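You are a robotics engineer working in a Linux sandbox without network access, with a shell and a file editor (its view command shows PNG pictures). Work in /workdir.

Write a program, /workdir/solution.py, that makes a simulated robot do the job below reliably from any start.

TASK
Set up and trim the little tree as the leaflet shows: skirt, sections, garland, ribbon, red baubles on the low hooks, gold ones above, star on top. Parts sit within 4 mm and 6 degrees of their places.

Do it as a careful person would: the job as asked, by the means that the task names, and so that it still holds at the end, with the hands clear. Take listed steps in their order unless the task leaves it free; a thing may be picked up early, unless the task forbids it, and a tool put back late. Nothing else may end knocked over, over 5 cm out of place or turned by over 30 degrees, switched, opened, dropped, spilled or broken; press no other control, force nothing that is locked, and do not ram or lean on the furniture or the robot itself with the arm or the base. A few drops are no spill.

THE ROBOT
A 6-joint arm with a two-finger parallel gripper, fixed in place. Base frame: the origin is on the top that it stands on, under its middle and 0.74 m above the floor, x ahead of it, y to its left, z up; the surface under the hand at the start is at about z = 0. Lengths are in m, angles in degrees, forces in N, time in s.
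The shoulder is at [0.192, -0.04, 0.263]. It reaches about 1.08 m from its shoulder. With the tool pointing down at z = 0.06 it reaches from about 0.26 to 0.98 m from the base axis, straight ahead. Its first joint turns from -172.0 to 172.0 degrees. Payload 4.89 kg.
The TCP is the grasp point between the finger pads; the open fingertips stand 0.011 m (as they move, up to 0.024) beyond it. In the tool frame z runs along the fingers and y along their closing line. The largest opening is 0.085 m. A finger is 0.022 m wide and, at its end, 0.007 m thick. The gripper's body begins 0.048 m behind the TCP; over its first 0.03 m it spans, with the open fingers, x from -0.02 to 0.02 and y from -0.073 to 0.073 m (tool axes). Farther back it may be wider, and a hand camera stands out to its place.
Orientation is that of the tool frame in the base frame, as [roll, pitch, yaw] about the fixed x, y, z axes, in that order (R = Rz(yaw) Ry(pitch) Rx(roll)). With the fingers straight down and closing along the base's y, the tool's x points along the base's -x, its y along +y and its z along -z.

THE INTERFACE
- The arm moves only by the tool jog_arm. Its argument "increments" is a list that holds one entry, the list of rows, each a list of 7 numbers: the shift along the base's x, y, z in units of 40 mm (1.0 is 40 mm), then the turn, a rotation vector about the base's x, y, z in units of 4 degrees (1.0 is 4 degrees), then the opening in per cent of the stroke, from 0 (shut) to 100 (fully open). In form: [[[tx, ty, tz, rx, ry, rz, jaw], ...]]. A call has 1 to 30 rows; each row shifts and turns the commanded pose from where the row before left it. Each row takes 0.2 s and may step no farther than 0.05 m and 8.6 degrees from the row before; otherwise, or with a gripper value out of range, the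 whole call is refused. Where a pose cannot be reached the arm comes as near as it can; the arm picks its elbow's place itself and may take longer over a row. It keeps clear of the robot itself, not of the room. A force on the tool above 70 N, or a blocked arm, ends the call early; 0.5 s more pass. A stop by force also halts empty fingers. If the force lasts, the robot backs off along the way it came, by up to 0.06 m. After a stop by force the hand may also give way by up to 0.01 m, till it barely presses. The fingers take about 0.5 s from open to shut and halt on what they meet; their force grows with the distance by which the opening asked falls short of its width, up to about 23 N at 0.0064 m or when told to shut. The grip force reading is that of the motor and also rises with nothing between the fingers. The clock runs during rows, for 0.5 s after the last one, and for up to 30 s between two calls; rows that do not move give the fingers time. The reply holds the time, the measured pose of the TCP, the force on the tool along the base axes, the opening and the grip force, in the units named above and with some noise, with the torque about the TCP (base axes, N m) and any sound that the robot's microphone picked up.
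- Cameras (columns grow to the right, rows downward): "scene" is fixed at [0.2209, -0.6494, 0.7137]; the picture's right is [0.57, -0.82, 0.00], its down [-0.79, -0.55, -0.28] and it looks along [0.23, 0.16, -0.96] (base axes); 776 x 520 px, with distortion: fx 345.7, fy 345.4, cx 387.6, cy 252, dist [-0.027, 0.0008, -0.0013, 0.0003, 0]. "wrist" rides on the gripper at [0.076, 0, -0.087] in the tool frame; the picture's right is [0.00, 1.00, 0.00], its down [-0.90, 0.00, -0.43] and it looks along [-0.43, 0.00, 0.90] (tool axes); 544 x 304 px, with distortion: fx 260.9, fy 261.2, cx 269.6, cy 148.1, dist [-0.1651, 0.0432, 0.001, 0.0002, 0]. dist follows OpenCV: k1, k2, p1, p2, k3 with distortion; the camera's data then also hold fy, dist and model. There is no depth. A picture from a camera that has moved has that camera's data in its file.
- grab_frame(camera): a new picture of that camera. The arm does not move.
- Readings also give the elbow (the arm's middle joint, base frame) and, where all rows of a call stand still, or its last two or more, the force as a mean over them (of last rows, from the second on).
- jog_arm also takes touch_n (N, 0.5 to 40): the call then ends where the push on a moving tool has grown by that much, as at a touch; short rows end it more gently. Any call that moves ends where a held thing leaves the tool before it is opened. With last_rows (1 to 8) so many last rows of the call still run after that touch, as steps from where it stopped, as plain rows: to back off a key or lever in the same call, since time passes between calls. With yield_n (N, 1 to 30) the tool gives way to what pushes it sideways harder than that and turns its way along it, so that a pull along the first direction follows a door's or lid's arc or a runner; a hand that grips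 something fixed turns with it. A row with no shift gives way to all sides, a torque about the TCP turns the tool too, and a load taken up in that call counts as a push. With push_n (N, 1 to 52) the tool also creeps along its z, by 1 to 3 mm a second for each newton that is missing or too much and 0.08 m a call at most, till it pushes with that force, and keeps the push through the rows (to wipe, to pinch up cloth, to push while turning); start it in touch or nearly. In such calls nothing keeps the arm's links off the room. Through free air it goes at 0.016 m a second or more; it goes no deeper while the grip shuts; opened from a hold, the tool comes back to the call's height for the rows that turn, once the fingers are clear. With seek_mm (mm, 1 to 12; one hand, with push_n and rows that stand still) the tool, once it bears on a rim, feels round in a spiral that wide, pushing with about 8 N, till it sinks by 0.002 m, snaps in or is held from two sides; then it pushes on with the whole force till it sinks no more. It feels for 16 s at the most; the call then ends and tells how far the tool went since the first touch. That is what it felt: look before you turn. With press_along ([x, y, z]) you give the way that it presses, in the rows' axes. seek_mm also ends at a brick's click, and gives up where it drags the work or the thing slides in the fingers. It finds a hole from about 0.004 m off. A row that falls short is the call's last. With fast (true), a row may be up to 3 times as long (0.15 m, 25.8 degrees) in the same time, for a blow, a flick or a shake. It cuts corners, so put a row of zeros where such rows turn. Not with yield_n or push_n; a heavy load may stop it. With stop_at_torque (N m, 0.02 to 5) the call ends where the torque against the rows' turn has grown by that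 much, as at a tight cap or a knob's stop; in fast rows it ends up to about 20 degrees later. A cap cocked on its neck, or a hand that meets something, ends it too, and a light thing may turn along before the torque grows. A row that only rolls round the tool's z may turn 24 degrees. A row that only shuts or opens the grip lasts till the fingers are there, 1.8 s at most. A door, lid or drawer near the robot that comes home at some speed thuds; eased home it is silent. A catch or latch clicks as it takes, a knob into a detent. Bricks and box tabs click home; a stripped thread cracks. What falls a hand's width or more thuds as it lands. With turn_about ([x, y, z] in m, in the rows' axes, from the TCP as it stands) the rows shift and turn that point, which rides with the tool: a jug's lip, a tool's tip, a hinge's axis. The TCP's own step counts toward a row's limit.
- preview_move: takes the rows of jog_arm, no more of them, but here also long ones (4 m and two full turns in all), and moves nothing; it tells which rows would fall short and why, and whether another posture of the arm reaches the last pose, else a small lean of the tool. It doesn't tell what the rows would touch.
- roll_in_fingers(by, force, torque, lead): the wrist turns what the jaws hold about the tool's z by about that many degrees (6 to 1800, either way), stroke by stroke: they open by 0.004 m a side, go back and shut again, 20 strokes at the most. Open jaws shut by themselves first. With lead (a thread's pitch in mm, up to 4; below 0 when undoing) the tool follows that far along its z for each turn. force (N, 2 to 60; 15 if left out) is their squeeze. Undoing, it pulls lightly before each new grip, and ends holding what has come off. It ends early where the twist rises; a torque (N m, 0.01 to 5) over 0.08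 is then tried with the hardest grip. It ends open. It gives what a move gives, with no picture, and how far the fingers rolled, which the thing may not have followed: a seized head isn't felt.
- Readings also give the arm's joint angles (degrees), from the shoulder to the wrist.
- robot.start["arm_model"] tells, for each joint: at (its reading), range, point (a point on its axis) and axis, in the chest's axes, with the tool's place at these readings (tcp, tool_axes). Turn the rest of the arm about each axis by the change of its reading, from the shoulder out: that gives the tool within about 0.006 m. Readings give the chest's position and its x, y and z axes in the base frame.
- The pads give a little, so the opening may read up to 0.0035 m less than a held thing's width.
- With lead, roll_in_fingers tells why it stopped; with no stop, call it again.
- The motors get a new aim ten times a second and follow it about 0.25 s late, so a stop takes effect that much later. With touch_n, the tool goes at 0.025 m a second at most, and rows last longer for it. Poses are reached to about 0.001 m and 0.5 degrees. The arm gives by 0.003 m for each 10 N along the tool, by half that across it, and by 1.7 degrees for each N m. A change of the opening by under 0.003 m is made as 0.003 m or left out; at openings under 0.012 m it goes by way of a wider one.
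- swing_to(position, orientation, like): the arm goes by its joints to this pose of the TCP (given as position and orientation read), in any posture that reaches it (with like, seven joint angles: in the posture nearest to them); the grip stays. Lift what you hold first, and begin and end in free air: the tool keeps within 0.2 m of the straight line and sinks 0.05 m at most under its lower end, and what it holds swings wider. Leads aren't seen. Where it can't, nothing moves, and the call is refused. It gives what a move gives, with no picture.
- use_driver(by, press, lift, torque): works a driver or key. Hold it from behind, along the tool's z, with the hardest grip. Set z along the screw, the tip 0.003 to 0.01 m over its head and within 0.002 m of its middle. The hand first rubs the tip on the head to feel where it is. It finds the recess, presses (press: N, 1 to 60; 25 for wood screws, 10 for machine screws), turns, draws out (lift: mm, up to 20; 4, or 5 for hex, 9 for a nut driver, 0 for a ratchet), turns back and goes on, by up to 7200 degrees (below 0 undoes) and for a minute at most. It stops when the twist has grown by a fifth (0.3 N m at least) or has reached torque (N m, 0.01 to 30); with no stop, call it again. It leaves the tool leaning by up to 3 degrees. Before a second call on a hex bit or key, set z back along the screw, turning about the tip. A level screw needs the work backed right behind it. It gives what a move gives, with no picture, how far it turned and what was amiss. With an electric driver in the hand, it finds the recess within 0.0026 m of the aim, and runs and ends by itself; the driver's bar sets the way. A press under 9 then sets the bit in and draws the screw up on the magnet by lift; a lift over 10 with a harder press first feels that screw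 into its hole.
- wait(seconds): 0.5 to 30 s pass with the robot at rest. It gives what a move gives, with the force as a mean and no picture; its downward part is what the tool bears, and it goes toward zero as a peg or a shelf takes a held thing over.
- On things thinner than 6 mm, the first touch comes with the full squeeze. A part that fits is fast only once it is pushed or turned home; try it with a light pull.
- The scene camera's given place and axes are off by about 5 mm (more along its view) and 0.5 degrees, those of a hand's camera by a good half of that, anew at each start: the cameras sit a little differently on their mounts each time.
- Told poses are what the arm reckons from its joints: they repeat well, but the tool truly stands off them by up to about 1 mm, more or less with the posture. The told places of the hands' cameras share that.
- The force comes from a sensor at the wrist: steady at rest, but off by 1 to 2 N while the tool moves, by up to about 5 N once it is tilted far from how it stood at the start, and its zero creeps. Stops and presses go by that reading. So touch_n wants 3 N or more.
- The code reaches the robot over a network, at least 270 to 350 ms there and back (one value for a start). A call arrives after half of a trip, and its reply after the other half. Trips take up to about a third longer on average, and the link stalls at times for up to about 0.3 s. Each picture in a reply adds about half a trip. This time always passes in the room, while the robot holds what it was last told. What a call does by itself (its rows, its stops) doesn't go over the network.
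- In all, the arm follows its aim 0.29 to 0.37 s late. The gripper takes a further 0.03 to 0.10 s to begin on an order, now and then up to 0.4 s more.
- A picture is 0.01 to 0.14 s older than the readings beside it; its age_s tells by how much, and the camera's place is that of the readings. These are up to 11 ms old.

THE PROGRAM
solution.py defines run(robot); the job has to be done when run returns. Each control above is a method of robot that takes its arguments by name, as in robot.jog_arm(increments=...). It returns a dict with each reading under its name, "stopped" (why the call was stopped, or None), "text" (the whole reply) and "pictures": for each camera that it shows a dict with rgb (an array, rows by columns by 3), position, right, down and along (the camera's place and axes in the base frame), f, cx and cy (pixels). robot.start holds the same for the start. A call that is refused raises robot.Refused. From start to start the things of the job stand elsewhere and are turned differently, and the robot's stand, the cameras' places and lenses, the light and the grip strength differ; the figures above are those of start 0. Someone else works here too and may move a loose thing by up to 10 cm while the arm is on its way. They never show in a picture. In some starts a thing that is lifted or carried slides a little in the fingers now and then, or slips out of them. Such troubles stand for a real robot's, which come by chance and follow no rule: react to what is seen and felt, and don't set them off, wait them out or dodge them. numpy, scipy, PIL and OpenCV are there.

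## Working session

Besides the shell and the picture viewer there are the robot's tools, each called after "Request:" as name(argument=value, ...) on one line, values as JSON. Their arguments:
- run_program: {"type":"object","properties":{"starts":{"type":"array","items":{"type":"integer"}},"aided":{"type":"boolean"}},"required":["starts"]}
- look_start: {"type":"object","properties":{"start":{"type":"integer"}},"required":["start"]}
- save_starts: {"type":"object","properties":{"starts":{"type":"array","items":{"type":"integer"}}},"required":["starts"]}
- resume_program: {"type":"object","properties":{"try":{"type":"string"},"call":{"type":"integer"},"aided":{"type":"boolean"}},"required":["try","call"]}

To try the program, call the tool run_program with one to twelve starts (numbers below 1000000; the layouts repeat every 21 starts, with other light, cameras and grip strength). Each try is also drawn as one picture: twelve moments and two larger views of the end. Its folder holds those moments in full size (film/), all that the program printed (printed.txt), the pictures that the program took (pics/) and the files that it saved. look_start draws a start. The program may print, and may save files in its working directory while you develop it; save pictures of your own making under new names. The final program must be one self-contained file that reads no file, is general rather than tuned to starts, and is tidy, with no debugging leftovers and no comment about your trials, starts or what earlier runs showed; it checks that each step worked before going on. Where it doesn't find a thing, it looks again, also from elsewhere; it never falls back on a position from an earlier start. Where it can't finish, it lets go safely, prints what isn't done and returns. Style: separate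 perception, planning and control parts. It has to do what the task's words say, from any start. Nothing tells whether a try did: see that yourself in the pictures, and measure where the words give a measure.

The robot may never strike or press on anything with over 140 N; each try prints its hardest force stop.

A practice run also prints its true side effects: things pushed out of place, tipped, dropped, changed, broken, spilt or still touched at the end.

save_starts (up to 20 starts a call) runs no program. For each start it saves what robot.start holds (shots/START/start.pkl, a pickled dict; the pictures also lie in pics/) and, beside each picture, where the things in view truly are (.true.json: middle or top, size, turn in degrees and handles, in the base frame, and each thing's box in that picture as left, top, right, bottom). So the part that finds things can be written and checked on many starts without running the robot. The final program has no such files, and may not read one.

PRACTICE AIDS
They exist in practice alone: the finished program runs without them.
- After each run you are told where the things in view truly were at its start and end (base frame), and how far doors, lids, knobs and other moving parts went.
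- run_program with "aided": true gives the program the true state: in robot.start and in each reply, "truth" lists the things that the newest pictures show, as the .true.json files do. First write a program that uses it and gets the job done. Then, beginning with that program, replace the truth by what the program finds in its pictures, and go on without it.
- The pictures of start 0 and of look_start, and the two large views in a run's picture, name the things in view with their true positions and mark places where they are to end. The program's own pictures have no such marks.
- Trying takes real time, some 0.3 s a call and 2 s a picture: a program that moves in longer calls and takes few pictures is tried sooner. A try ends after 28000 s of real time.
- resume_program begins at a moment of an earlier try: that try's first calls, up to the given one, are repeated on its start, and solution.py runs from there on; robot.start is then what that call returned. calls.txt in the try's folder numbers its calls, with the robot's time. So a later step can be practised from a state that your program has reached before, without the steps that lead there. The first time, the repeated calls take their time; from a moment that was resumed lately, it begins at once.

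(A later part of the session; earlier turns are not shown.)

```bash
cd /workdir && ls -la . src dev && wc -l src/*.py dev/*.py && cat dev/mk.sh && cat src/00_head.py src/10_geom.py
```

```text
.:
total 80
drwxr-xr-x 10 agent agent  4096 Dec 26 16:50 .
drwxr-xr-x 22 root  root   4096 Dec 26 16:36 ..
drwxr-xr-x  2 agent agent  4096 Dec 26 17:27 __pycache__
drwxr-xr-x  2 agent agent  4096 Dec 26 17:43 dev
drwxr-xr-x  2 agent agent  4096 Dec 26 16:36 pics
drwxr-xr-x 17 agent agent  4096 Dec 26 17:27 runs
drwxr-xr-x 22 agent agent  4096 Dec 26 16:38 shots
-rw-r--r--  1 agent agent 40793 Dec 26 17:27 solution.py
drwxr-xr-x  2 agent agent  4096 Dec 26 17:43 src
drwxr-xr-x  3 agent agent  4096 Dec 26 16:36 start0
drwxr-xr-x  2 agent agent  4096 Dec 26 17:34 view

dev:
total 168
drwxr-xr-x  2 agent agent  4096 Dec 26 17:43 .
drwxr-xr-x 10 agent agent  4096 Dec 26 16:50 ..
-rw-r--r--  1 agent agent 55352 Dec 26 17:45 _all.py
-rw-r--r--  1 agent agent  8948 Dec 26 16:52 a1.py
-rw-r--r--  1 agent agent  8669 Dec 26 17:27 a2.py
-rw-r--r--  1 agent agent  3409 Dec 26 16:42 base.py
-rw-r--r--  1 agent agent   630 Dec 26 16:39 e1.py
-rw-r--r--  1 agent agent  1153 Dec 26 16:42 e2.py
-rw-r--r--  1 agent agent   829 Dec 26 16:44 e3.py
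-rw-r--r--  1 agent agent  1601 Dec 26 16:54 e4.py
-rw-r--r--  1 agent agent   315 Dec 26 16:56 e5.py
-rw-r--r--  1 agent agent   440 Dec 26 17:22 e6.py
-rw-r--r--  1 agent agent  1028 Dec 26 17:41 geo.py
-rw-r--r--  1 agent agent  1161 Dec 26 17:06 lib.py
-rwxr-xr-x  1 agent agent    92 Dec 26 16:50 mk.sh
-rw-r--r--  1 agent agent   859 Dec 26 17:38 mounts.pkl
-rw-r--r--  1 agent agent  2649 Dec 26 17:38 pl.py
-rw-r--r--  1 agent agent  2191 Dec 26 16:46 rect.py
-rw-r--r--  1 agent agent  1374 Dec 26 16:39 sheet.py
-rw-r--r--  1 agent agent  1084 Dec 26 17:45 t.py
-rw-r--r--  1 agent agent   907 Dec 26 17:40 t2.py
-rw-r--r--  1 agent agent  1914 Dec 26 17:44 t_meas.py
-rw-r--r--  1 agent agent  1594 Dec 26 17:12 t_plan.py
-rw-r--r--  1 agent agent  1486 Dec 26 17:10 t_plan2.py
-rw-r--r--  1 agent agent  2341 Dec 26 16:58 t_prev.py

src:
total 80
drwxr-xr-x  2 agent agent  4096 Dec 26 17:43 .
drwxr-xr-x 10 agent agent  4096 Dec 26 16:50 ..
-rw-r--r--  1 agent agent   530 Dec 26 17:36 00_head.py
-rw-r--r--  1 agent agent  6432 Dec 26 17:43 10_geom.py
-rw-r--r--  1 agent agent 11170 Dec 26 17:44 20_view.py
-rw-r--r--  1 agent agent  3729 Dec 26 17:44 22_outlines.py
-rw-r--r--  1 agent agent  5270 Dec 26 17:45 24_find.py
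-rw-r--r--  1 agent agent  2032 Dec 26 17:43 26_leaflet.py
-rw-r--r--  1 agent agent 13515 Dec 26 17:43 30_plan.py
-rw-r--r--  1 agent agent  8968 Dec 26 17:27 35_grips.py
-rw-r--r--  1 agent agent  3706 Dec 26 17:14 40_arm.py
    14 src/00_head.py
   170 src/10_geom.py
   219 src/20_view.py
    71 src/22_outlines.py
   102 src/24_find.py
    37 src/26_leaflet.py
   265 src/30_plan.py
   183 src/35_grips.py
    95 src/40_arm.py
  1156 dev/_all.py
   130 dev/a1.py
   141 dev/a2.py
    62 dev/base.py
    11 dev/e1.py
    24 dev/e2.py
    20 dev/e3.py
    26 dev/e4.py
     7 dev/e5.py
    10 dev/e6.py
    20 dev/geo.py
    26 dev/lib.py
    46 dev/pl.py
    34 dev/rect.py
    21 dev/sheet.py
    12 dev/t.py
    17 dev/t2.py
    26 dev/t_meas.py
    23 dev/t_plan.py
    25 dev/t_plan2.py
    37 dev/t_prev.py
  3030 total
#!/bin/bash
cd /workdir; cat src/*.py "$@" > solution.py; python3 -m py_compile solution.py
"""Sets up and trims the little tree in the leaflet's order.

The file has four parts: the geometry of the robot and the kit, perception (wrist camera),
planning (reach and clearance) and control (the arm and the steps of the job).
Lengths are in metres and angles in degrees, in the base frame unless stated otherwise.
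"""
from dataclasses import dataclass, field, replace
from functools import cache, reduce

import cv2
import numpy as np
from scipy import ndimage, optimize
from scipy.spatial.transform import Rotation, Slerp


# ======================================================================================
# Geometry
# ======================================================================================

UP = np.array([0.0, 0.0, 1.0])


def heading(angle):
    """Level unit vector(s) at this angle from the x axis."""
    a = np.radians(angle)
    return np.stack([np.cos(a), np.sin(a), np.zeros_like(a)], -1)


def bearing(v):
    return float(np.degrees(np.arctan2(v[1], v[0])))


def wrap(angle, period=360.0):
    return (angle + period / 2) % period - period / 2


def unit(v):
    return v / np.linalg.norm(v, axis=-1, keepdims=True)


def spin(angle):
    """Rotation about the vertical."""
    return np.column_stack([heading(angle), heading(angle + 90), UP])


def turn(vector):
    """Rotation given as a vector in degrees."""
    return Rotation.from_rotvec(vector, degrees=True).as_matrix()


@dataclass(frozen=True)
class Frame:
    """A rigid placement. A part's frame has its origin at its foot and z along its axis."""
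    p: np.ndarray
    R: np.ndarray = field(default_factory=lambda: np.eye(3))

    def __call__(self, points):
        return np.asarray(points, float) @ self.R.T + self.p

    def __matmul__(self, other):
        return Frame(self(other.p), self.R @ other.R)

    def inverse(self):
        return Frame(-self.R.T @ self.p, self.R.T)

    def shifted(self, by):
        return Frame(self.p + by, self.R)

    def raised(self, by):
        return self.shifted(by * UP)

    def backed(self, by):
        return self.shifted(-by * self.R[:, 2])

    @property
    def yaw(self):
        return bearing(self.R[:, 0])

    @property
    def tilt(self):
        return float(np.degrees(np.arccos(np.clip(self.R[2, 2], -1, 1))))


def upright(p, yaw=0.0):
    return Frame(np.array(p, float), spin(yaw))


def hand_turns(yaw, lean, roll):
    return Rotation.from_euler("ZYX", np.stack([yaw, lean, roll + 180.0], -1), degrees=True).as_matrix()


def hand_pose(p, yaw, lean=0.0, roll=0.0):
    """The hand with its camera towards yaw. It leans to the camera's side if lean > 0; roll is about its x."""
    return Frame(np.array(p, float), hand_turns(yaw, lean, roll))


def hand_angles(pose):
    """Yaw, lean and roll as hand_pose takes them."""
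    lean = float(np.degrees(np.arcsin(np.clip(-pose.R[2, 0], -1, 1))))
    rest = hand_pose(pose.p, pose.yaw, lean).R.T @ pose.R
    return pose.yaw, lean, float(np.degrees(np.arctan2(rest[2, 1], rest[1, 1])))


# --- The robot ---

SHOULDER = np.array([0.06, 0.0, 0.263])          # on the first joint's axis
UPPER_ARM, FOREARM, WRIST_OFFSET, WRIST_LINK, TOOL_LENGTH = 0.425, 0.392, 0.134, 0.1, 0.242
JOINT_LOW = np.array([-150.0, -90.0, 14.0, -60.0, 22.0, -171.0])
JOINT_HIGH = np.array([60.0, 105.0, 158.0, 265.0, 158.0, 171.0])
STROKE = 0.085
CAMERA_AT = np.array([0.076, 0.0, -0.087])       # in the tool frame
CAMERA_LOOKS = np.array([-0.43, 0.0, 0.903])
CAMERA_SLANT = 25.5
WORK_LOW, WORK_HIGH = np.array([-0.1, -1.15]), np.array([0.7, 0.25])     # the part of the table top that is searched


def fingertip(gap):
    """How far the fingertips stand beyond the TCP at this opening."""
    return float(np.sqrt(0.057 ** 2 - (gap / 2 - 0.0052) ** 2) - 0.0327)


def finger_blocks(gap):
    """The corners, in the tool frame, of blocks that cover what the wrist camera sees of the fingers."""
    g, tip = gap / 2, fingertip(gap)
    pad = [(x, g + y, tip - z) for x in (-0.011, 0.011) for y, z in ((0, 0), (0.007, 0), (0, 0.038), (0.014, 0.038), (0.013, 0.012))]
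    knuckle = [(x, g + y, tip - z) for x in (-0.019, 0.019) for y, z in ((0.001, 0.038), (0.013, 0.036), (0.001, 0.052), (0.013, 0.052))]
    knuckle += [(x, y, -0.062) for x in (-0.019, 0.019) for y in (0.007, 0.02)]
    lever = [(x, y, z) for x in (-0.014, 0.014) for y, z in ((g + 0.007, tip - 0.037), (g + 0.029, tip - 0.041), (0.07, -0.066 - 0.25 * g), (g + 0.007, -0.07))]
    return [np.array(block) * [1, side, 1] for block in (pad, knuckle, lever) for side in (-1, 1)]


# --- The kit ---

@dataclass(frozen=True)
class Kind:
    """outline: strokes (r0, z0, r1, z1, half thickness) revolved about the part's axis."""
    outline: tuple
    seat: float = 0.0          # height of its foot on the finished tree
    sleeve: float = 0.0        # how far it slides on to the part below
    period: float = 0.0        # the turn about its axis after which it looks the same; 0 if round
    hook: float = 0.0          # radius of the hooks' notches

    @property
    def radius(self):
        return max(max(r0, r1) + thick for r0, _, r1, _, thick in self.outline)


KINDS = {
    "stand": Kind(((0.048, 0.004, 0.015, 0.018, 0.004), (0, 0.02, 0, 0.06, 0.0095), (0, 0.06, 0, 0.088, 0.0063))),
    "skirt": Kind(((0.082, 0.002, 0.018, 0.024, 0.003), (0.014, 0.026, 0.014, 0.041, 0.003)), 0.001, 0.07),
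    "large": Kind(((0.012, 0.045, 0.104, 0.008, 0.007), (0, 0.005, 0, 0.064, 0.0097),
                   (0, 0.06, 0, 0.092, 0.0063)), 0.0705, 0.025, 90.0, 0.120),
    "garland": Kind(((0.064, 0.005, 0.064, 0.005, 0.005),), 0.104),
    "middle": Kind(((0.012, 0.039, 0.079, 0.008, 0.007), (0, 0.005, 0, 0.058, 0.0097),
                    (0, 0.06, 0, 0.086, 0.0063)), 0.1447, 0.025, 90.0, 0.095),
    "ribbon": Kind(((0.050, 0.001, 0.044, 0.017, 0.0015),), 0.174),
    "small": Kind(((0.008, 0.05, 0.052, 0.008, 0.007), (0, 0.005, 0, 0.099, 0.005)), 0.2125, 0.025, 360 / 13),
    "red": Kind(((0, 0.014, 0, 0.014, 0.014),), period=180.0),
    "gold": Kind(((0, 0.014, 0, 0.014, 0.014),), period=180.0),
    "star": Kind(((0, 0.009, 0, 0.02, 0.009), (0, 0.03, 0, 0.06, 0.006)), 0.294, 0.022, 180.0),
}
SECTIONS, RINGS, BAUBLES = ("large", "middle", "small"), ("garland", "ribbon"), ("red", "gold")
TIER = {"red": "large", "gold": "middle"}
HOOK_NOTCH_Z, HOOK_TIP_OUT, HOOK_TIP_Z = 0.0042, 0.014, 0.0145
BALL_RADIUS, LOOP_Z, LOOP_RADIUS = 0.014, 0.044, 0.011
RIBBON_SLOPE = 22.0
STAR_CENTRE, STAR_RADIUS = 0.048, 0.030
TRAY_HALF = np.array([0.12, 0.048, 0.005])
TRAY_SEATS = {kind: [np.array([x, y, 0.006]) for x in (-0.092, -0.046, 0.0, 0.046)]
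              for kind, y in (("red", -0.023), ("gold", 0.023))}
TRAY_STAR = np.array([0.096, 0.0, 0.010])
LEAFLET_WIDTH, LEAFLET_HEIGHT, LEAFLET_LEAN = 0.42, 0.31, 30.0


@dataclass(eq=False)
class Part:
    name: str
    kind: str
    frame: Frame = None
    fitted: bool = False

    @property
    def shape(self):
        return KINDS[self.kind]
```

```bash
cd /workdir && cat src/20_view.py src/22_outlines.py
```

```text
# ======================================================================================
# Perception
# ======================================================================================

DARK, RED, GOLD = range(3)        # the colour cues of a picture


@dataclass
class Camera:
    """What is known of the wrist camera beyond its data: how it sits on its mount, and its colour cast."""
    mount: Frame = Frame(np.zeros(3))
    white: np.ndarray = None


@dataclass(frozen=True)
class Outline:
    """Points of a thing, in its own frame, at which pictures show an edge or a wire."""
    points: np.ndarray
    tangents: np.ndarray
    inward: np.ndarray     # towards the coloured side; zero where that is on the tangent's left
    blunt: np.ndarray      # sine of half the angle between the faces that meet there
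    radius: np.ndarray     # of the rounded body about the point
    cue: np.ndarray
    wire: np.ndarray       # true where the body is seen as one thin line

    def __add__(self, other):
        return Outline(*map(np.concatenate, zip(vars(self).values(), vars(other).values())))

    def __getitem__(self, which):
        return Outline(*(column[which] for column in vars(self).values()))

    def moved(self, frame):
        return replace(self, points=frame(self.points), tangents=self.tangents @ frame.R.T, inward=self.inward @ frame.R.T)


def edge(points, tangents, cue, radius=0.0, inward=np.zeros(3), blunt=0.0, wire=False):
    points, tangents, inward = np.broadcast_arrays(np.asarray(points, float), unit(np.asarray(tangents, float)), inward)
    inward = unit(inward - np.sum(inward * tangents, 1, keepdims=True) * tangents) if inward.any() else inward
    return Outline(points, tangents, inward, *(np.full(len(points), v) for v in (blunt, radius, cue, wire)))


def line(a, b, count, cue, **options):
    return edge(np.linspace(a, b, 2 * count + 1)[1::2], np.subtract(b, a), cue, **options)


def circle(r, z, count, cue, inward=(0.0, 0.0), **options):
    """A level circle; inward is given as radius and height."""
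    around = np.linspace(0, 360, count, endpoint=False)
    return edge(r * heading(around) + z * UP, heading(around + 90), cue,
                inward=inward[0] * heading(around) + inward[1] * UP, **options)


def both_sides(outline):
    return outline + replace(outline, tangents=-outline.tangents)


def ball(centre, radius, count, cue):
    k = np.arange(count)
    z = 1 - (2 * k + 1) / count
    return edge([centre], np.sqrt(1 - z * z)[:, None] * heading(137.5 * k) + z[:, None] * UP, cue, radius)


def around(outline, count):
    """An outline repeated evenly about the vertical."""
    return reduce(Outline.__add__, [outline.moved(upright(np.zeros(3), 360 * k / count)) for k in range(count)])


class View:
    """One picture of the wrist camera."""
    CONTRAST = 0.1         # of a cue across an edge that counts as seen

    def __init__(self, picture, hand, gap, camera):
        self.data, self.hand, self.gap, self.camera = picture, hand, gap, camera
        self.told = Frame(np.array(picture["position"], float),
                          np.column_stack([picture[axis] for axis in ("right", "down", "along")]))
        self.rgb = cv2.GaussianBlur(picture["rgb"].astype(np.float32), (0, 0), 0.6)
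        if camera.white is None:
            camera.white = self.table_colour()
        r, g, b = np.moveaxis(self.rgb / camera.white.astype(np.float32), 2, 0)
        gold = 1.4 * (np.minimum(1.5 * g - 0.5 * r, 2.2 * r - 1.2 * g) - b - 3) / (g + b + 45)
        self.cues = np.stack([-0.5 * np.log(r + 60), (r - g) / (r + g + 30), np.maximum(gold, -0.05)])
        self.cues[:, self.finger_mask(gap)] = np.nan

    @property
    def eye(self):
        return self.told @ self.camera.mount

    def table_colour(self):
        """The hue of the pale, unclipped pixels, most of which show the table."""
        pixels = self.rgb.reshape(-1, 3)
        pale = pixels[(pixels.min(1) > 0.6 * pixels.max(1)) & (pixels.max(1) < 248) & (pixels.min(1) > 90)]
        return np.median(pale / pale.mean(1, keepdims=True), 0) if len(pale) > 500 else np.ones(3)

    def finger_mask(self, gap):
        mask = np.zeros(self.rgb.shape[:2], np.uint8)
        for corners in finger_blocks(gap):
            points = (self.eye.inverse() @ self.hand)(corners)
            cv2.fillConvexPoly(mask, cv2.convexHull(np.round(self.pixels(points)).astype(np.int32)), 1)
        return cv2.dilate(mask, np.ones((3, 3), np.uint8)) > 0

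    def pixels(self, points):
        """Where points, given in the camera's frame, appear."""
        data = self.data
        k1, k2, p1, p2, k3 = data.get("dist", np.zeros(5))
        depth = np.maximum(points[..., 2], 1e-3)
        x, y = points[..., 0] / depth, points[..., 1] / depth
        r2 = np.minimum(x * x + y * y, 3.0)
        scale = 1 + r2 * (k1 + r2 * (k2 + r2 * k3))
        u = x * scale + 2 * p1 * x * y + p2 * (r2 + 2 * x * x)
        v = y * scale + 2 * p2 * x * y + p1 * (r2 + 2 * y * y)
        return np.stack([data["f"] * u + data["cx"], data.get("fy", data["f"]) * v + data["cy"]], -1)

    def rays(self, pixels):
        """The directions, in the base frame, in which these pixels look."""
        points = np.column_stack([np.zeros((len(pixels), 2)), np.ones(len(pixels))])
        for _ in range(20):
            points[:, :2] += (pixels - self.pixels(points)) / self.data["f"]
        return unit(points) @ self.eye.R.T

    def sample(self, cue, pixels):
        """Cue values at these pixels; NaN outside the picture and on the fingers."""
        where = [np.broadcast_to(cue, pixels.shape[:-1]), pixels[..., 1], pixels[..., 0]]
        return ndimage.map_coordinates(self.cues, where, order=1, cval=np.nan)

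    def contour(self, outline, p, R):
        """For placements in the camera's frame: the contour's points, their pixels, and the outward pixels per metre."""
        back = np.swapaxes(R, -1, -2)
        points = outline.points @ back + p[..., None, :]
        out = np.cross(outline.tangents @ back, points)
        out /= np.linalg.norm(out, axis=-1, keepdims=True) + 1e-12
        facing = np.sum(out * (outline.inward @ back), -1)
        out[facing > 0] *= -1
        points = points + out * np.where(outline.wire, 0, outline.radius)[:, None]
        pixels = self.pixels(points)
        outward = (self.pixels(points + 1e-4 * out) - pixels) / 1e-4 + 1e-9
        pixels[np.abs(facing) < outline.blunt] = -1e4
        return points, pixels, outward

    def contrast(self, outline, pixels, outward, span, shifts=np.zeros(1)):
        """How well the picture shows each point, compared across span pixels, at these shifts outwards."""
        normals = unit(outward)[..., None, :]
        centres = pixels[..., None, :] + shifts[:, None] * normals
        half_width = (np.linalg.norm(outward, axis=-1) * outline.radius * outline.wire)[..., None]
        across = (half_width + np.asarray(span)[..., None])[..., None] * normals
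        inner, outer = (self.sample(outline.cue[:, None], centres + side * across) for side in (-1, 1))
        if not outline.wire.any():
            return inner - outer
        ridge = self.sample(outline.cue[:, None], centres) - np.maximum(inner, outer)
        return np.where(outline.wire[:, None], ridge / np.clip(half_width / 2.5, 0.3, 1), inner - outer)

    def scores(self, outline, p, R, slack):
        """For many placements that may be off by slack: the summed likeness of the points in view, and their number."""
        eye = self.eye
        _, pixels, outward = self.contour(outline, (p - eye.p) @ eye.R, eye.R.T @ R)
        contrast = self.contrast(outline, pixels, outward, 1.5 + slack * np.linalg.norm(outward, axis=-1))[..., 0]
        return np.nansum(np.clip(contrast / (2 * self.CONTRAST), -0.5, 1), -1), np.isfinite(contrast).sum(-1)

    def edges(self, outline, frame, reach):
        """Seeks each point's edge across the contour of a thing placed in the camera's frame, within reach pixels."""
        points, pixels, outward = self.contour(outline, frame.p, frame.R)
        shifts = np.arange(-1.5 * reach - 1, 1.5 * reach + 1.1, 0.5)
        contrast = self.contrast(outline, pixels, outward, 1.5, shifts)
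        in_view = np.isfinite(contrast[:, np.abs(shifts) <= 1.5]).all(1)
        before, peak, after = contrast[:, :-2], contrast[:, 1:-1], contrast[:, 2:]
        merit = np.where((peak > before) & (peak >= after), peak, 0) * np.exp(-0.5 * (shifts[1:-1] / reach) ** 2)
        best = np.arange(len(points)), merit.argmax(1)
        found = in_view & (merit[best] > 0)
        before, peak, after = before[best][found], peak[best][found], after[best][found]
        shift = shifts[1:-1][best[1]][found] + 0.25 * (after - before) / (2 * peak - before - after)
        normals = unit(outward[found])
        return Edges(frame.inverse()(points[found]), pixels[found] + shift[:, None] * normals, normals,
                     np.tanh(np.maximum(peak / self.CONTRAST - 0.3, 0) / 1.5),
                     (np.eye(3)[outline.cue] * ~outline.wire[:, None])[found], int(in_view.sum()))


@dataclass(frozen=True)
class Edges:
    points: np.ndarray     # in the thing's frame
    pixels: np.ndarray     # where their edges were found
    normals: np.ndarray
    weights: np.ndarray
    bleeds: np.ndarray     # marks the cue whose bleeding across edges shifts them
    sought: int


def adjust(sightings, placements, doubt, reach, start=0.0):
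    """Fits outlines to pictures.

    sightings are pairs of view and outline; placements(x) gives the frame of each in its camera.
    doubt tells how far each unknown may be from zero. Returns the unknowns, and for each sighting
    how many points were found in their places and how many were in view.
    """
    n, bleeding = len(doubt), 0.5
    x = np.append(start / doubt, np.zeros(3))

    def misses(x):
        return np.concatenate([np.sum((view.pixels(frame(e.points)) - e.pixels) * e.normals, 1) + e.bleeds @ x[n:] * bleeding
                               for (view, _), frame, e in zip(sightings, placements(x[:n] * doubt), edges)])

    for reach in np.append(np.geomspace(max(reach, 1.5), 1.5, 4), 1.5):
        edges = [view.edges(outline, frame, reach) for (view, outline), frame in zip(sightings, placements(x[:n] * doubt))]
        miss, strength = misses(x), np.concatenate([e.weights for e in edges])
        slope = np.column_stack([(misses(x + 0.01 * axis) - miss) / 0.01 for axis in np.eye(len(x))])
        step = np.zeros(len(x))
        for scale in np.geomspace(reach, reach / 3, 5):
            weight = 2 * strength / (1 + ((miss + slope @ step) / scale) ** 2) ** 2
            normal = slope.T @ (weight[:, None] * slope) + np.eye(len(x))
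            step = -np.linalg.solve(normal, slope.T @ (weight * miss) + x)
        x = x + step
    hits = np.split(strength * (np.abs(miss + slope @ step) < 1.2), np.cumsum([len(e.weights) for e in edges])[:-1])
    counts = np.array([(hit.sum(), e.sought) for hit, e in zip(hits, edges)])
    return x[:n] * doubt, counts


def nudge(x):
    """A small displacement: three shifts and three turns."""
    return Frame(np.array(x[:3], float), turn(x[3:]))


def hook_outline(shape):
    notch = np.array([shape.hook, 0, HOOK_NOTCH_Z])
    ends = notch + [-0.012, 0, 0.0042], np.array([shape.hook + HOOK_TIP_OUT, 0, HOOK_TIP_Z])
    return line(ends[0], notch, 5, GOLD, radius=0.0013, wire=True) + line(notch, ends[1], 7, GOLD, radius=0.0013, wire=True)


def star_outline():
    """Five points with a ridge on either face, on a sleeve."""
    tip, corner, bulge = np.array([STAR_RADIUS, 0, 0]), 0.0143 * heading(36.0), 0.006 * UP
    point = line(tip, corner, 4, GOLD, inward=-tip, blunt=0.45) + line(tip, bulge, 4, GOLD, inward=-tip, blunt=0.85)
    point += point.moved(Frame(np.zeros(3), turn([180, 0, 0])))
    upright_star = Frame(STAR_CENTRE * UP, turn([0, -90, 0]) @ turn([90, 0, 0]))
    return around(point, 5).moved(upright_star) + both_sides(line(0.002 * UP, 0.021 * UP, 5, GOLD, radius=0.009))


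def tray_sides():
    """The tray's four sides, each with its upper and lower edge."""
    corners = TRAY_HALF * np.array([(1, 1, 1), (-1, 1, 1), (-1, -1, 1), (1, -1, 1), (1, 1, 1)])
    sides = [line(a + level * UP, b + level * UP, int(np.linalg.norm(b - a) / 0.014), GOLD,
                  inward=-unit((a + b) * [1, 1, 0]) - np.sign(level) * UP, blunt=0.707)
             for a, b in zip(corners, corners[1:]) for level in (-TRAY_HALF[2], TRAY_HALF[2])]
    return reduce(Outline.__add__, sides)


@cache
def outline_of(kind):
    """The outline by which a thing is measured."""
    if kind == "stand":
        return circle(0.0518, 0.005, 60, DARK, (-1, 0))
    if kind == "skirt":
        return (circle(0.064, 0.0115, 60, DARK, (-1, -0.3), blunt=0.2) + circle(0.0852, 0.003, 40, RED, (-1, 0.4), blunt=0.2)
                + circle(0.0115, 0.044, 20, DARK, (-1, 0)))
    if kind == "garland":
        return both_sides(circle(0.064, 0.005, 47, RED, radius=0.0043))
    if kind == "ribbon":
        return (circle(0.0507, 0.0003, 50, GOLD, (-0.37, 0.93), radius=0.0009)
                + circle(0.0441, 0.0174, 50, GOLD, (0.37, -0.93), radius=0.0009))
    if kind == "small":
        tip = np.array([0.054, 0, 0.0105])
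        branch = edge([tip], heading(np.array([50.0, 90, 130])), DARK, 0.0049)
        branch += both_sides(line(tip, tip + [-0.012, 0, 0.004], 2, DARK, radius=0.0049))
        return around(branch, 13) + both_sides(line(0.08 * UP, 0.103 * UP, 6, DARK, radius=0.005))
    if kind in SECTIONS:
        return around(hook_outline(KINDS[kind]), 4)
    if kind in BAUBLES:
        loop = circle(LOOP_RADIUS, 0.0, 32, GOLD, radius=0.0008, wire=True).moved(Frame(LOOP_Z * UP, turn([90, 0, 0])))
        return ball(BALL_RADIUS * UP, BALL_RADIUS, 40, RED if kind == "red" else GOLD) + loop[loop.points[:, 2] > 0.035]
    return star_outline()


def tray_outline(empty=()):
    """The tray with a ball in each pocket, but for those of the baubles named."""
    pocket = circle(0.0096, 0.0096 - TRAY_SEATS["red"][0][2], 16, DARK, (-1, 0))
    return reduce(Outline.__add__, [(pocket if f"{kind} bauble {k + 1}" in empty else bulk_of(kind)).moved(Frame(seat))
                                    for kind in BAUBLES for k, seat in enumerate(TRAY_SEATS[kind])], tray_sides())


@cache
def bulk_of(kind):
    """A rougher outline by which a thing is sought."""
    if kind in SECTIONS:
        return circle({"large": 0.098, "middle": 0.074, "small": 0.047}[kind], 0.012, 37, DARK, (-1, 0))
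    if kind == "garland":
        return circle(0.064, 0.005, 31, RED, radius=0.005, wire=True)
    if kind == "ribbon":
        return circle(0.048, 0.009, 31, GOLD, radius=0.006, wire=True)
    if kind in BAUBLES:
        return ball(BALL_RADIUS * UP, BALL_RADIUS, 16, RED if kind == "red" else GOLD)
    return (tray_sides() if kind == "tray" else outline_of(kind))[::2]
```

```bash
cd /workdir && cat src/24_find.py src/26_leaflet.py src/40_arm.py
```

```text
@dataclass(frozen=True)
class Fix:
    """Where a thing was measured, and how well."""
    frame: Frame
    hits: float            # points of its outline found in their places
    sought: float          # points in view

    @property
    def share(self):
        return self.hits / max(self.sought, 1)


def doubts(x, y, z, about_x, about_y, about_z):
    """How far a placement may be off: shifts in millimetres and turns in degrees."""
    return np.maximum([x / 1000, y / 1000, z / 1000, about_x, about_y, about_z], 1e-6)


def likeness(views, outline, p, R, slack):
    """For many placements, how like the outline the pictures are there (1 at most)."""
    total, seen = np.zeros(len(p)), np.zeros(len(p))
    for view in views:
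        pixels = view.pixels(view.eye.inverse()(p))
        near = np.flatnonzero(np.all(np.abs(pixels / view.rgb.shape[1::-1] - 0.5) < 0.75, 1))
        for chunk in np.array_split(near, 1 + len(near) // 2000):
            score, count = view.scores(outline, p[chunk], R[chunk], slack)
            total[chunk] += score
            seen[chunk] += count
    return total / (seen + 0.25 * len(outline.points))


def measure(views, outline, guess, doubt, pivot=None, draws=400):
    """Fits an outline near a guess that may be off by doubt, along and about the axes of the pivot."""
    pivot = pivot or guess
    local = pivot.inverse() @ guess
    trials = np.random.default_rng(0).normal(size=(draws, 6))
    turns = turn(trials[:, 3:] * doubt[3:])
    merit = likeness(views, outline, pivot(trials[:, :3] * doubt[:3] + turns @ local.p), pivot.R @ turns @ local.R, 0.001)
    merit -= 0.004 * np.sum(trials ** 2, 1)
    fixes = []
    for start in [np.zeros(6), *trials[np.argsort(-merit)[:3]] * doubt]:
        x, counts = adjust([(view, outline) for view in views],
                           lambda x: [view.eye.inverse() @ pivot @ nudge(x) @ local for view in views], doubt, 4, start)
        hits, sought = counts.sum(0)
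        fixes.append((hits - 0.5 * np.sum((x / doubt) ** 2), Fix(pivot @ nudge(x) @ local, hits, sought)))
    return max(fixes, key=lambda item: item[0])[1]


def table_grid(centre, radius, step):
    axis = np.arange(-radius, radius + step / 2, step)
    offsets = np.stack(np.meshgrid(axis, axis, 0.0), -1).reshape(-1, 3)
    points = centre + offsets[np.linalg.norm(offsets, axis=1) <= radius]
    return points[np.all((points[:, :2] > WORK_LOW) & (points[:, :2] < WORK_HIGH), 1)]


def peaks(views, outline, points, poses, slack, count):
    """The placements, apart from each other, at which the pictures are most like an outline."""
    p = (points[None] + np.array([pose.p for pose in poses])[:, None]).reshape(-1, 3)
    R = np.repeat([pose.R for pose in poses], len(points), 0)
    merit, found = likeness(views, outline, p, R, slack), []
    while len(found) < count and merit.max(initial=0) > 0.15:
        k = merit.argmax()
        found.append(Frame(p[k], R[k]))
        merit[(np.linalg.norm(p - p[k], axis=1) < 4 * slack) & (np.sum(R * R[k], (1, 2)) > 2.5)] = 0
    return found


def find(views, kind, centre, radius, avoid=(), outline=None):
    """The best match for a thing that stands upright within radius of a point, and not on the parts to avoid."""
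    outline, bulk = outline or outline_of(kind), bulk_of(kind)
    step, yaws = (0.012, np.arange(0, 180, 10)) if kind == "tray" else (0.006, [0])
    points = table_grid(centre, radius, step)
    for part in avoid:
        points = points[np.linalg.norm((points - part.frame.p)[:, :2], axis=1) > 0.8 * part.shape.radius]
    period = 360 if kind == "tray" else KINDS[kind].period
    fixes = []
    for frame in peaks(views, bulk, points, [upright(np.zeros(3), yaw) for yaw in yaws], step, 3):
        frame = measure(views, bulk, frame, doubts(4, 4, 0, 0, 0, 5 * (kind == "tray")), draws=100).frame
        if period:
            turns = [upright(np.zeros(3), frame.yaw + yaw) for yaw in np.arange(0, period, 180 if kind == "tray" else 1.5)]
            frame = (peaks(views, outline, table_grid(frame.p, 0.005, 0.0025), turns, 0.001, 1) + [frame])[0]
        fixes.append(measure(views, outline, frame, doubts(2, 2, 0, 0, 0, 2 * bool(period)), draws=100))
    return max(fixes, key=lambda fix: fix.hits / (fix.sought + 20), default=None)


def measure_held(view, kind, held):
    """Where a part sits in the hand, given where it sat. It can slide and turn only as the pads allow."""
    part, closing = view.hand @ held, view.hand.R[:, 1]
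    across = unit(np.cross(closing, part.R[:, 2]))
    pivot = Frame(view.hand([0, 0, fingertip(view.gap) - 0.005]), np.column_stack([across, closing, np.cross(across, closing)]))
    if kind in BAUBLES:
        pivot, doubt = Frame(part(BALL_RADIUS * UP), pivot.R), doubts(1.2, 0.4, 1.2, 5, 4, 4)
    else:
        doubt = doubts(2.5, 1, 2.5, 3, 6, 3) if kind in RINGS else doubts(1.5, 0.5, 1.5, 0.7, 3, 3)
    fix = measure([view], outline_of(kind), part, doubt, pivot)
    return replace(fix, frame=view.hand.inverse() @ fix.frame)


def measure_hanging(view, kind, hung):
    """How a bauble hangs on its hook. It can lean to either side of the wire and hardly any other way."""
    return measure([view], outline_of(kind), hung, doubts(2, 1.2, 1, 1, 5, 2), hung.raised(BALL_RADIUS))


def matched_points(first, second):
    """Points in space of the marks that two pictures both show."""
    sift, rays = cv2.SIFT_create(contrastThreshold=0.02), []
    features = [sift.detectAndCompute(view.data["rgb"][..., 1].copy(), np.isfinite(view.cues[0]).astype(np.uint8))
                for view in (first, second)]
    if min(len(spots) for spots, _ in features) < 2:
        return np.zeros((0, 3))
    pairs = [best for best, other in cv2.BFMatcher().knnMatch(features[0][1], features[1][1], k=2)
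             if best.distance < 0.8 * other.distance]
    for view, (spots, _), which in zip((first, second), features, ("queryIdx", "trainIdx")):
        rays.append(view.rays(np.array([spots[getattr(pair, which)].pt for pair in pairs]).reshape(-1, 2)))
    base, normal = second.eye.p - first.eye.p, np.cross(*rays)
    squares = np.sum(normal ** 2, 1) + 1e-12
    along = np.sum(np.cross(base, rays[1]) * normal, 1) / squares
    sound = (np.abs(normal @ base) < 0.002 * np.sqrt(squares)) & (along > 0.1) & (squares > 0.01)
    return (first.eye.p + along[:, None] * rays[0])[sound]


def find_leaflet(views):
    """The middle of the leaflet's lower edge, with x the way that it faces; None if its print is not seen."""
    points = np.vstack([matched_points(a, b) for a, b in zip(views, views[1:])])
    points = points[(points[:, 2] > 0.012) & (points[:, 2] < LEAFLET_HEIGHT)]
    best = []
    for yaw in np.arange(-180, 180, 1.0):
        feet = points @ heading(yaw) + points[:, 2] * np.tan(np.radians(LEAFLET_LEAN))
        together = np.abs(feet[:, None] - feet) < 0.004
        if len(feet) and together.sum(1).max() > len(best):
            best, facing = np.flatnonzero(together[together.sum(1).argmax()]), yaw
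            foot = feet[best].mean()
    if len(best) < 25:
        return None
    ends = np.sort(points[best] @ heading(facing + 90))[[1, -2]]
    if np.ptp(ends) < 0.75 * LEAFLET_WIDTH:
        return None
    return upright(foot * heading(facing) + ends.mean() * heading(facing + 90), facing)

# ======================================================================================
# Control
# ======================================================================================

class Failure(Exception):
    """A step did not work as planned."""


class Arm:
    """Turns ways and grips into the robot's calls and keeps its newest readings."""

    def __init__(self, robot):
        self.robot = robot
        self.reading = robot.start
        self.opening = min(self.gap, STROKE)
        self.aim = self.pose

    @property
    def pose(self):
        R = Rotation.from_euler("xyz", self.reading["orientation"], degrees=True).as_matrix()
        return Frame(np.array(self.reading["position"], float), R)

    @property
    def gap(self):
        return float(self.reading["finger_gap"])

    @property
    def force(self):
        return np.array(self.reading["wrist_force"], float)

    def rows(self, poses):
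        rows = []
        for last, pose in zip([self.aim] + poses, poses):
            spin_by = Rotation.from_matrix(pose.R @ last.R.T).as_rotvec(degrees=True)
            rows.append([float(v) for v in (*((pose.p - last.p) / 0.04), *(spin_by / 4), 100 * self.opening / STROKE)])
        return rows

    def can_follow(self, poses):
        """Whether the robot itself finds all of these poses (30 at most) in reach, one after the other."""
        try:
            return "fall short" not in self.robot.preview_move(increments=[self.rows(poses)])["text"]
        except self.robot.Refused:
            return False

    def jog(self, poses, **options):
        """One row for each pose. Tells whether all rows ran."""
        rows = self.rows(poses)
        for first in range(0, len(rows), 30):
            self.reading = self.robot.jog_arm(increments=[rows[first:first + 30]], **options)
            if self.reading["stopped"]:
                self.aim = self.pose
                return False
        self.aim = poses[-1]
        return True

    def follow(self, way, step=0.04, angle=7.5):
        """Runs along a way, starting and stopping smoothly."""
        poses = [self.aim] + list(way)
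        turns = Rotation.from_matrix([f.R for f in poses])
        points = np.array([f.p for f in poses])
        cost = np.maximum(np.linalg.norm(np.diff(points, axis=0), axis=1) / step,
                          np.degrees((turns[1:] * turns[:-1].inv()).magnitude()) / angle) + 1e-6
        marks = np.concatenate([[0], np.cumsum(cost)])
        n = int(np.ceil(marks[-1] + 2))
        pace = np.minimum(np.minimum(np.arange(1, n + 1), np.arange(n, 0, -1)) / 3, 1)
        at = np.minimum(np.cumsum(pace) / pace.sum(), 1) * marks[-1]
        rows = [Frame(np.array([np.interp(s, marks, points[:, k]) for k in range(3)]), R)
                for s, R in zip(at, Slerp(marks, turns)(at).as_matrix())]
        return self.jog(rows + rows[-1:])

    def reckon(self):
        """In free air the measured pose is the commanded one: this takes out what has crept in."""
        self.aim = self.pose

    def move(self, pose, step=0.02):
        return self.follow([pose], step, 5.0)

    def feel(self, pose, force, step=0.0015):
        """Creeps straight to a pose. Tells whether it met something on the way."""
        way = straight(self.aim, pose, step)
        return not self.jog(way, touch_n=force)

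    def grip(self, opening):
        self.opening = float(np.clip(opening, 0, STROKE))
        self.jog([self.aim])

    def rest(self):
        """The force on the tool at rest."""
        self.reading = self.robot.wait(seconds=0.5)
        return self.force

    def picture(self, camera="wrist"):
        return self.robot.grab_frame(camera=camera)["pictures"][camera]
```

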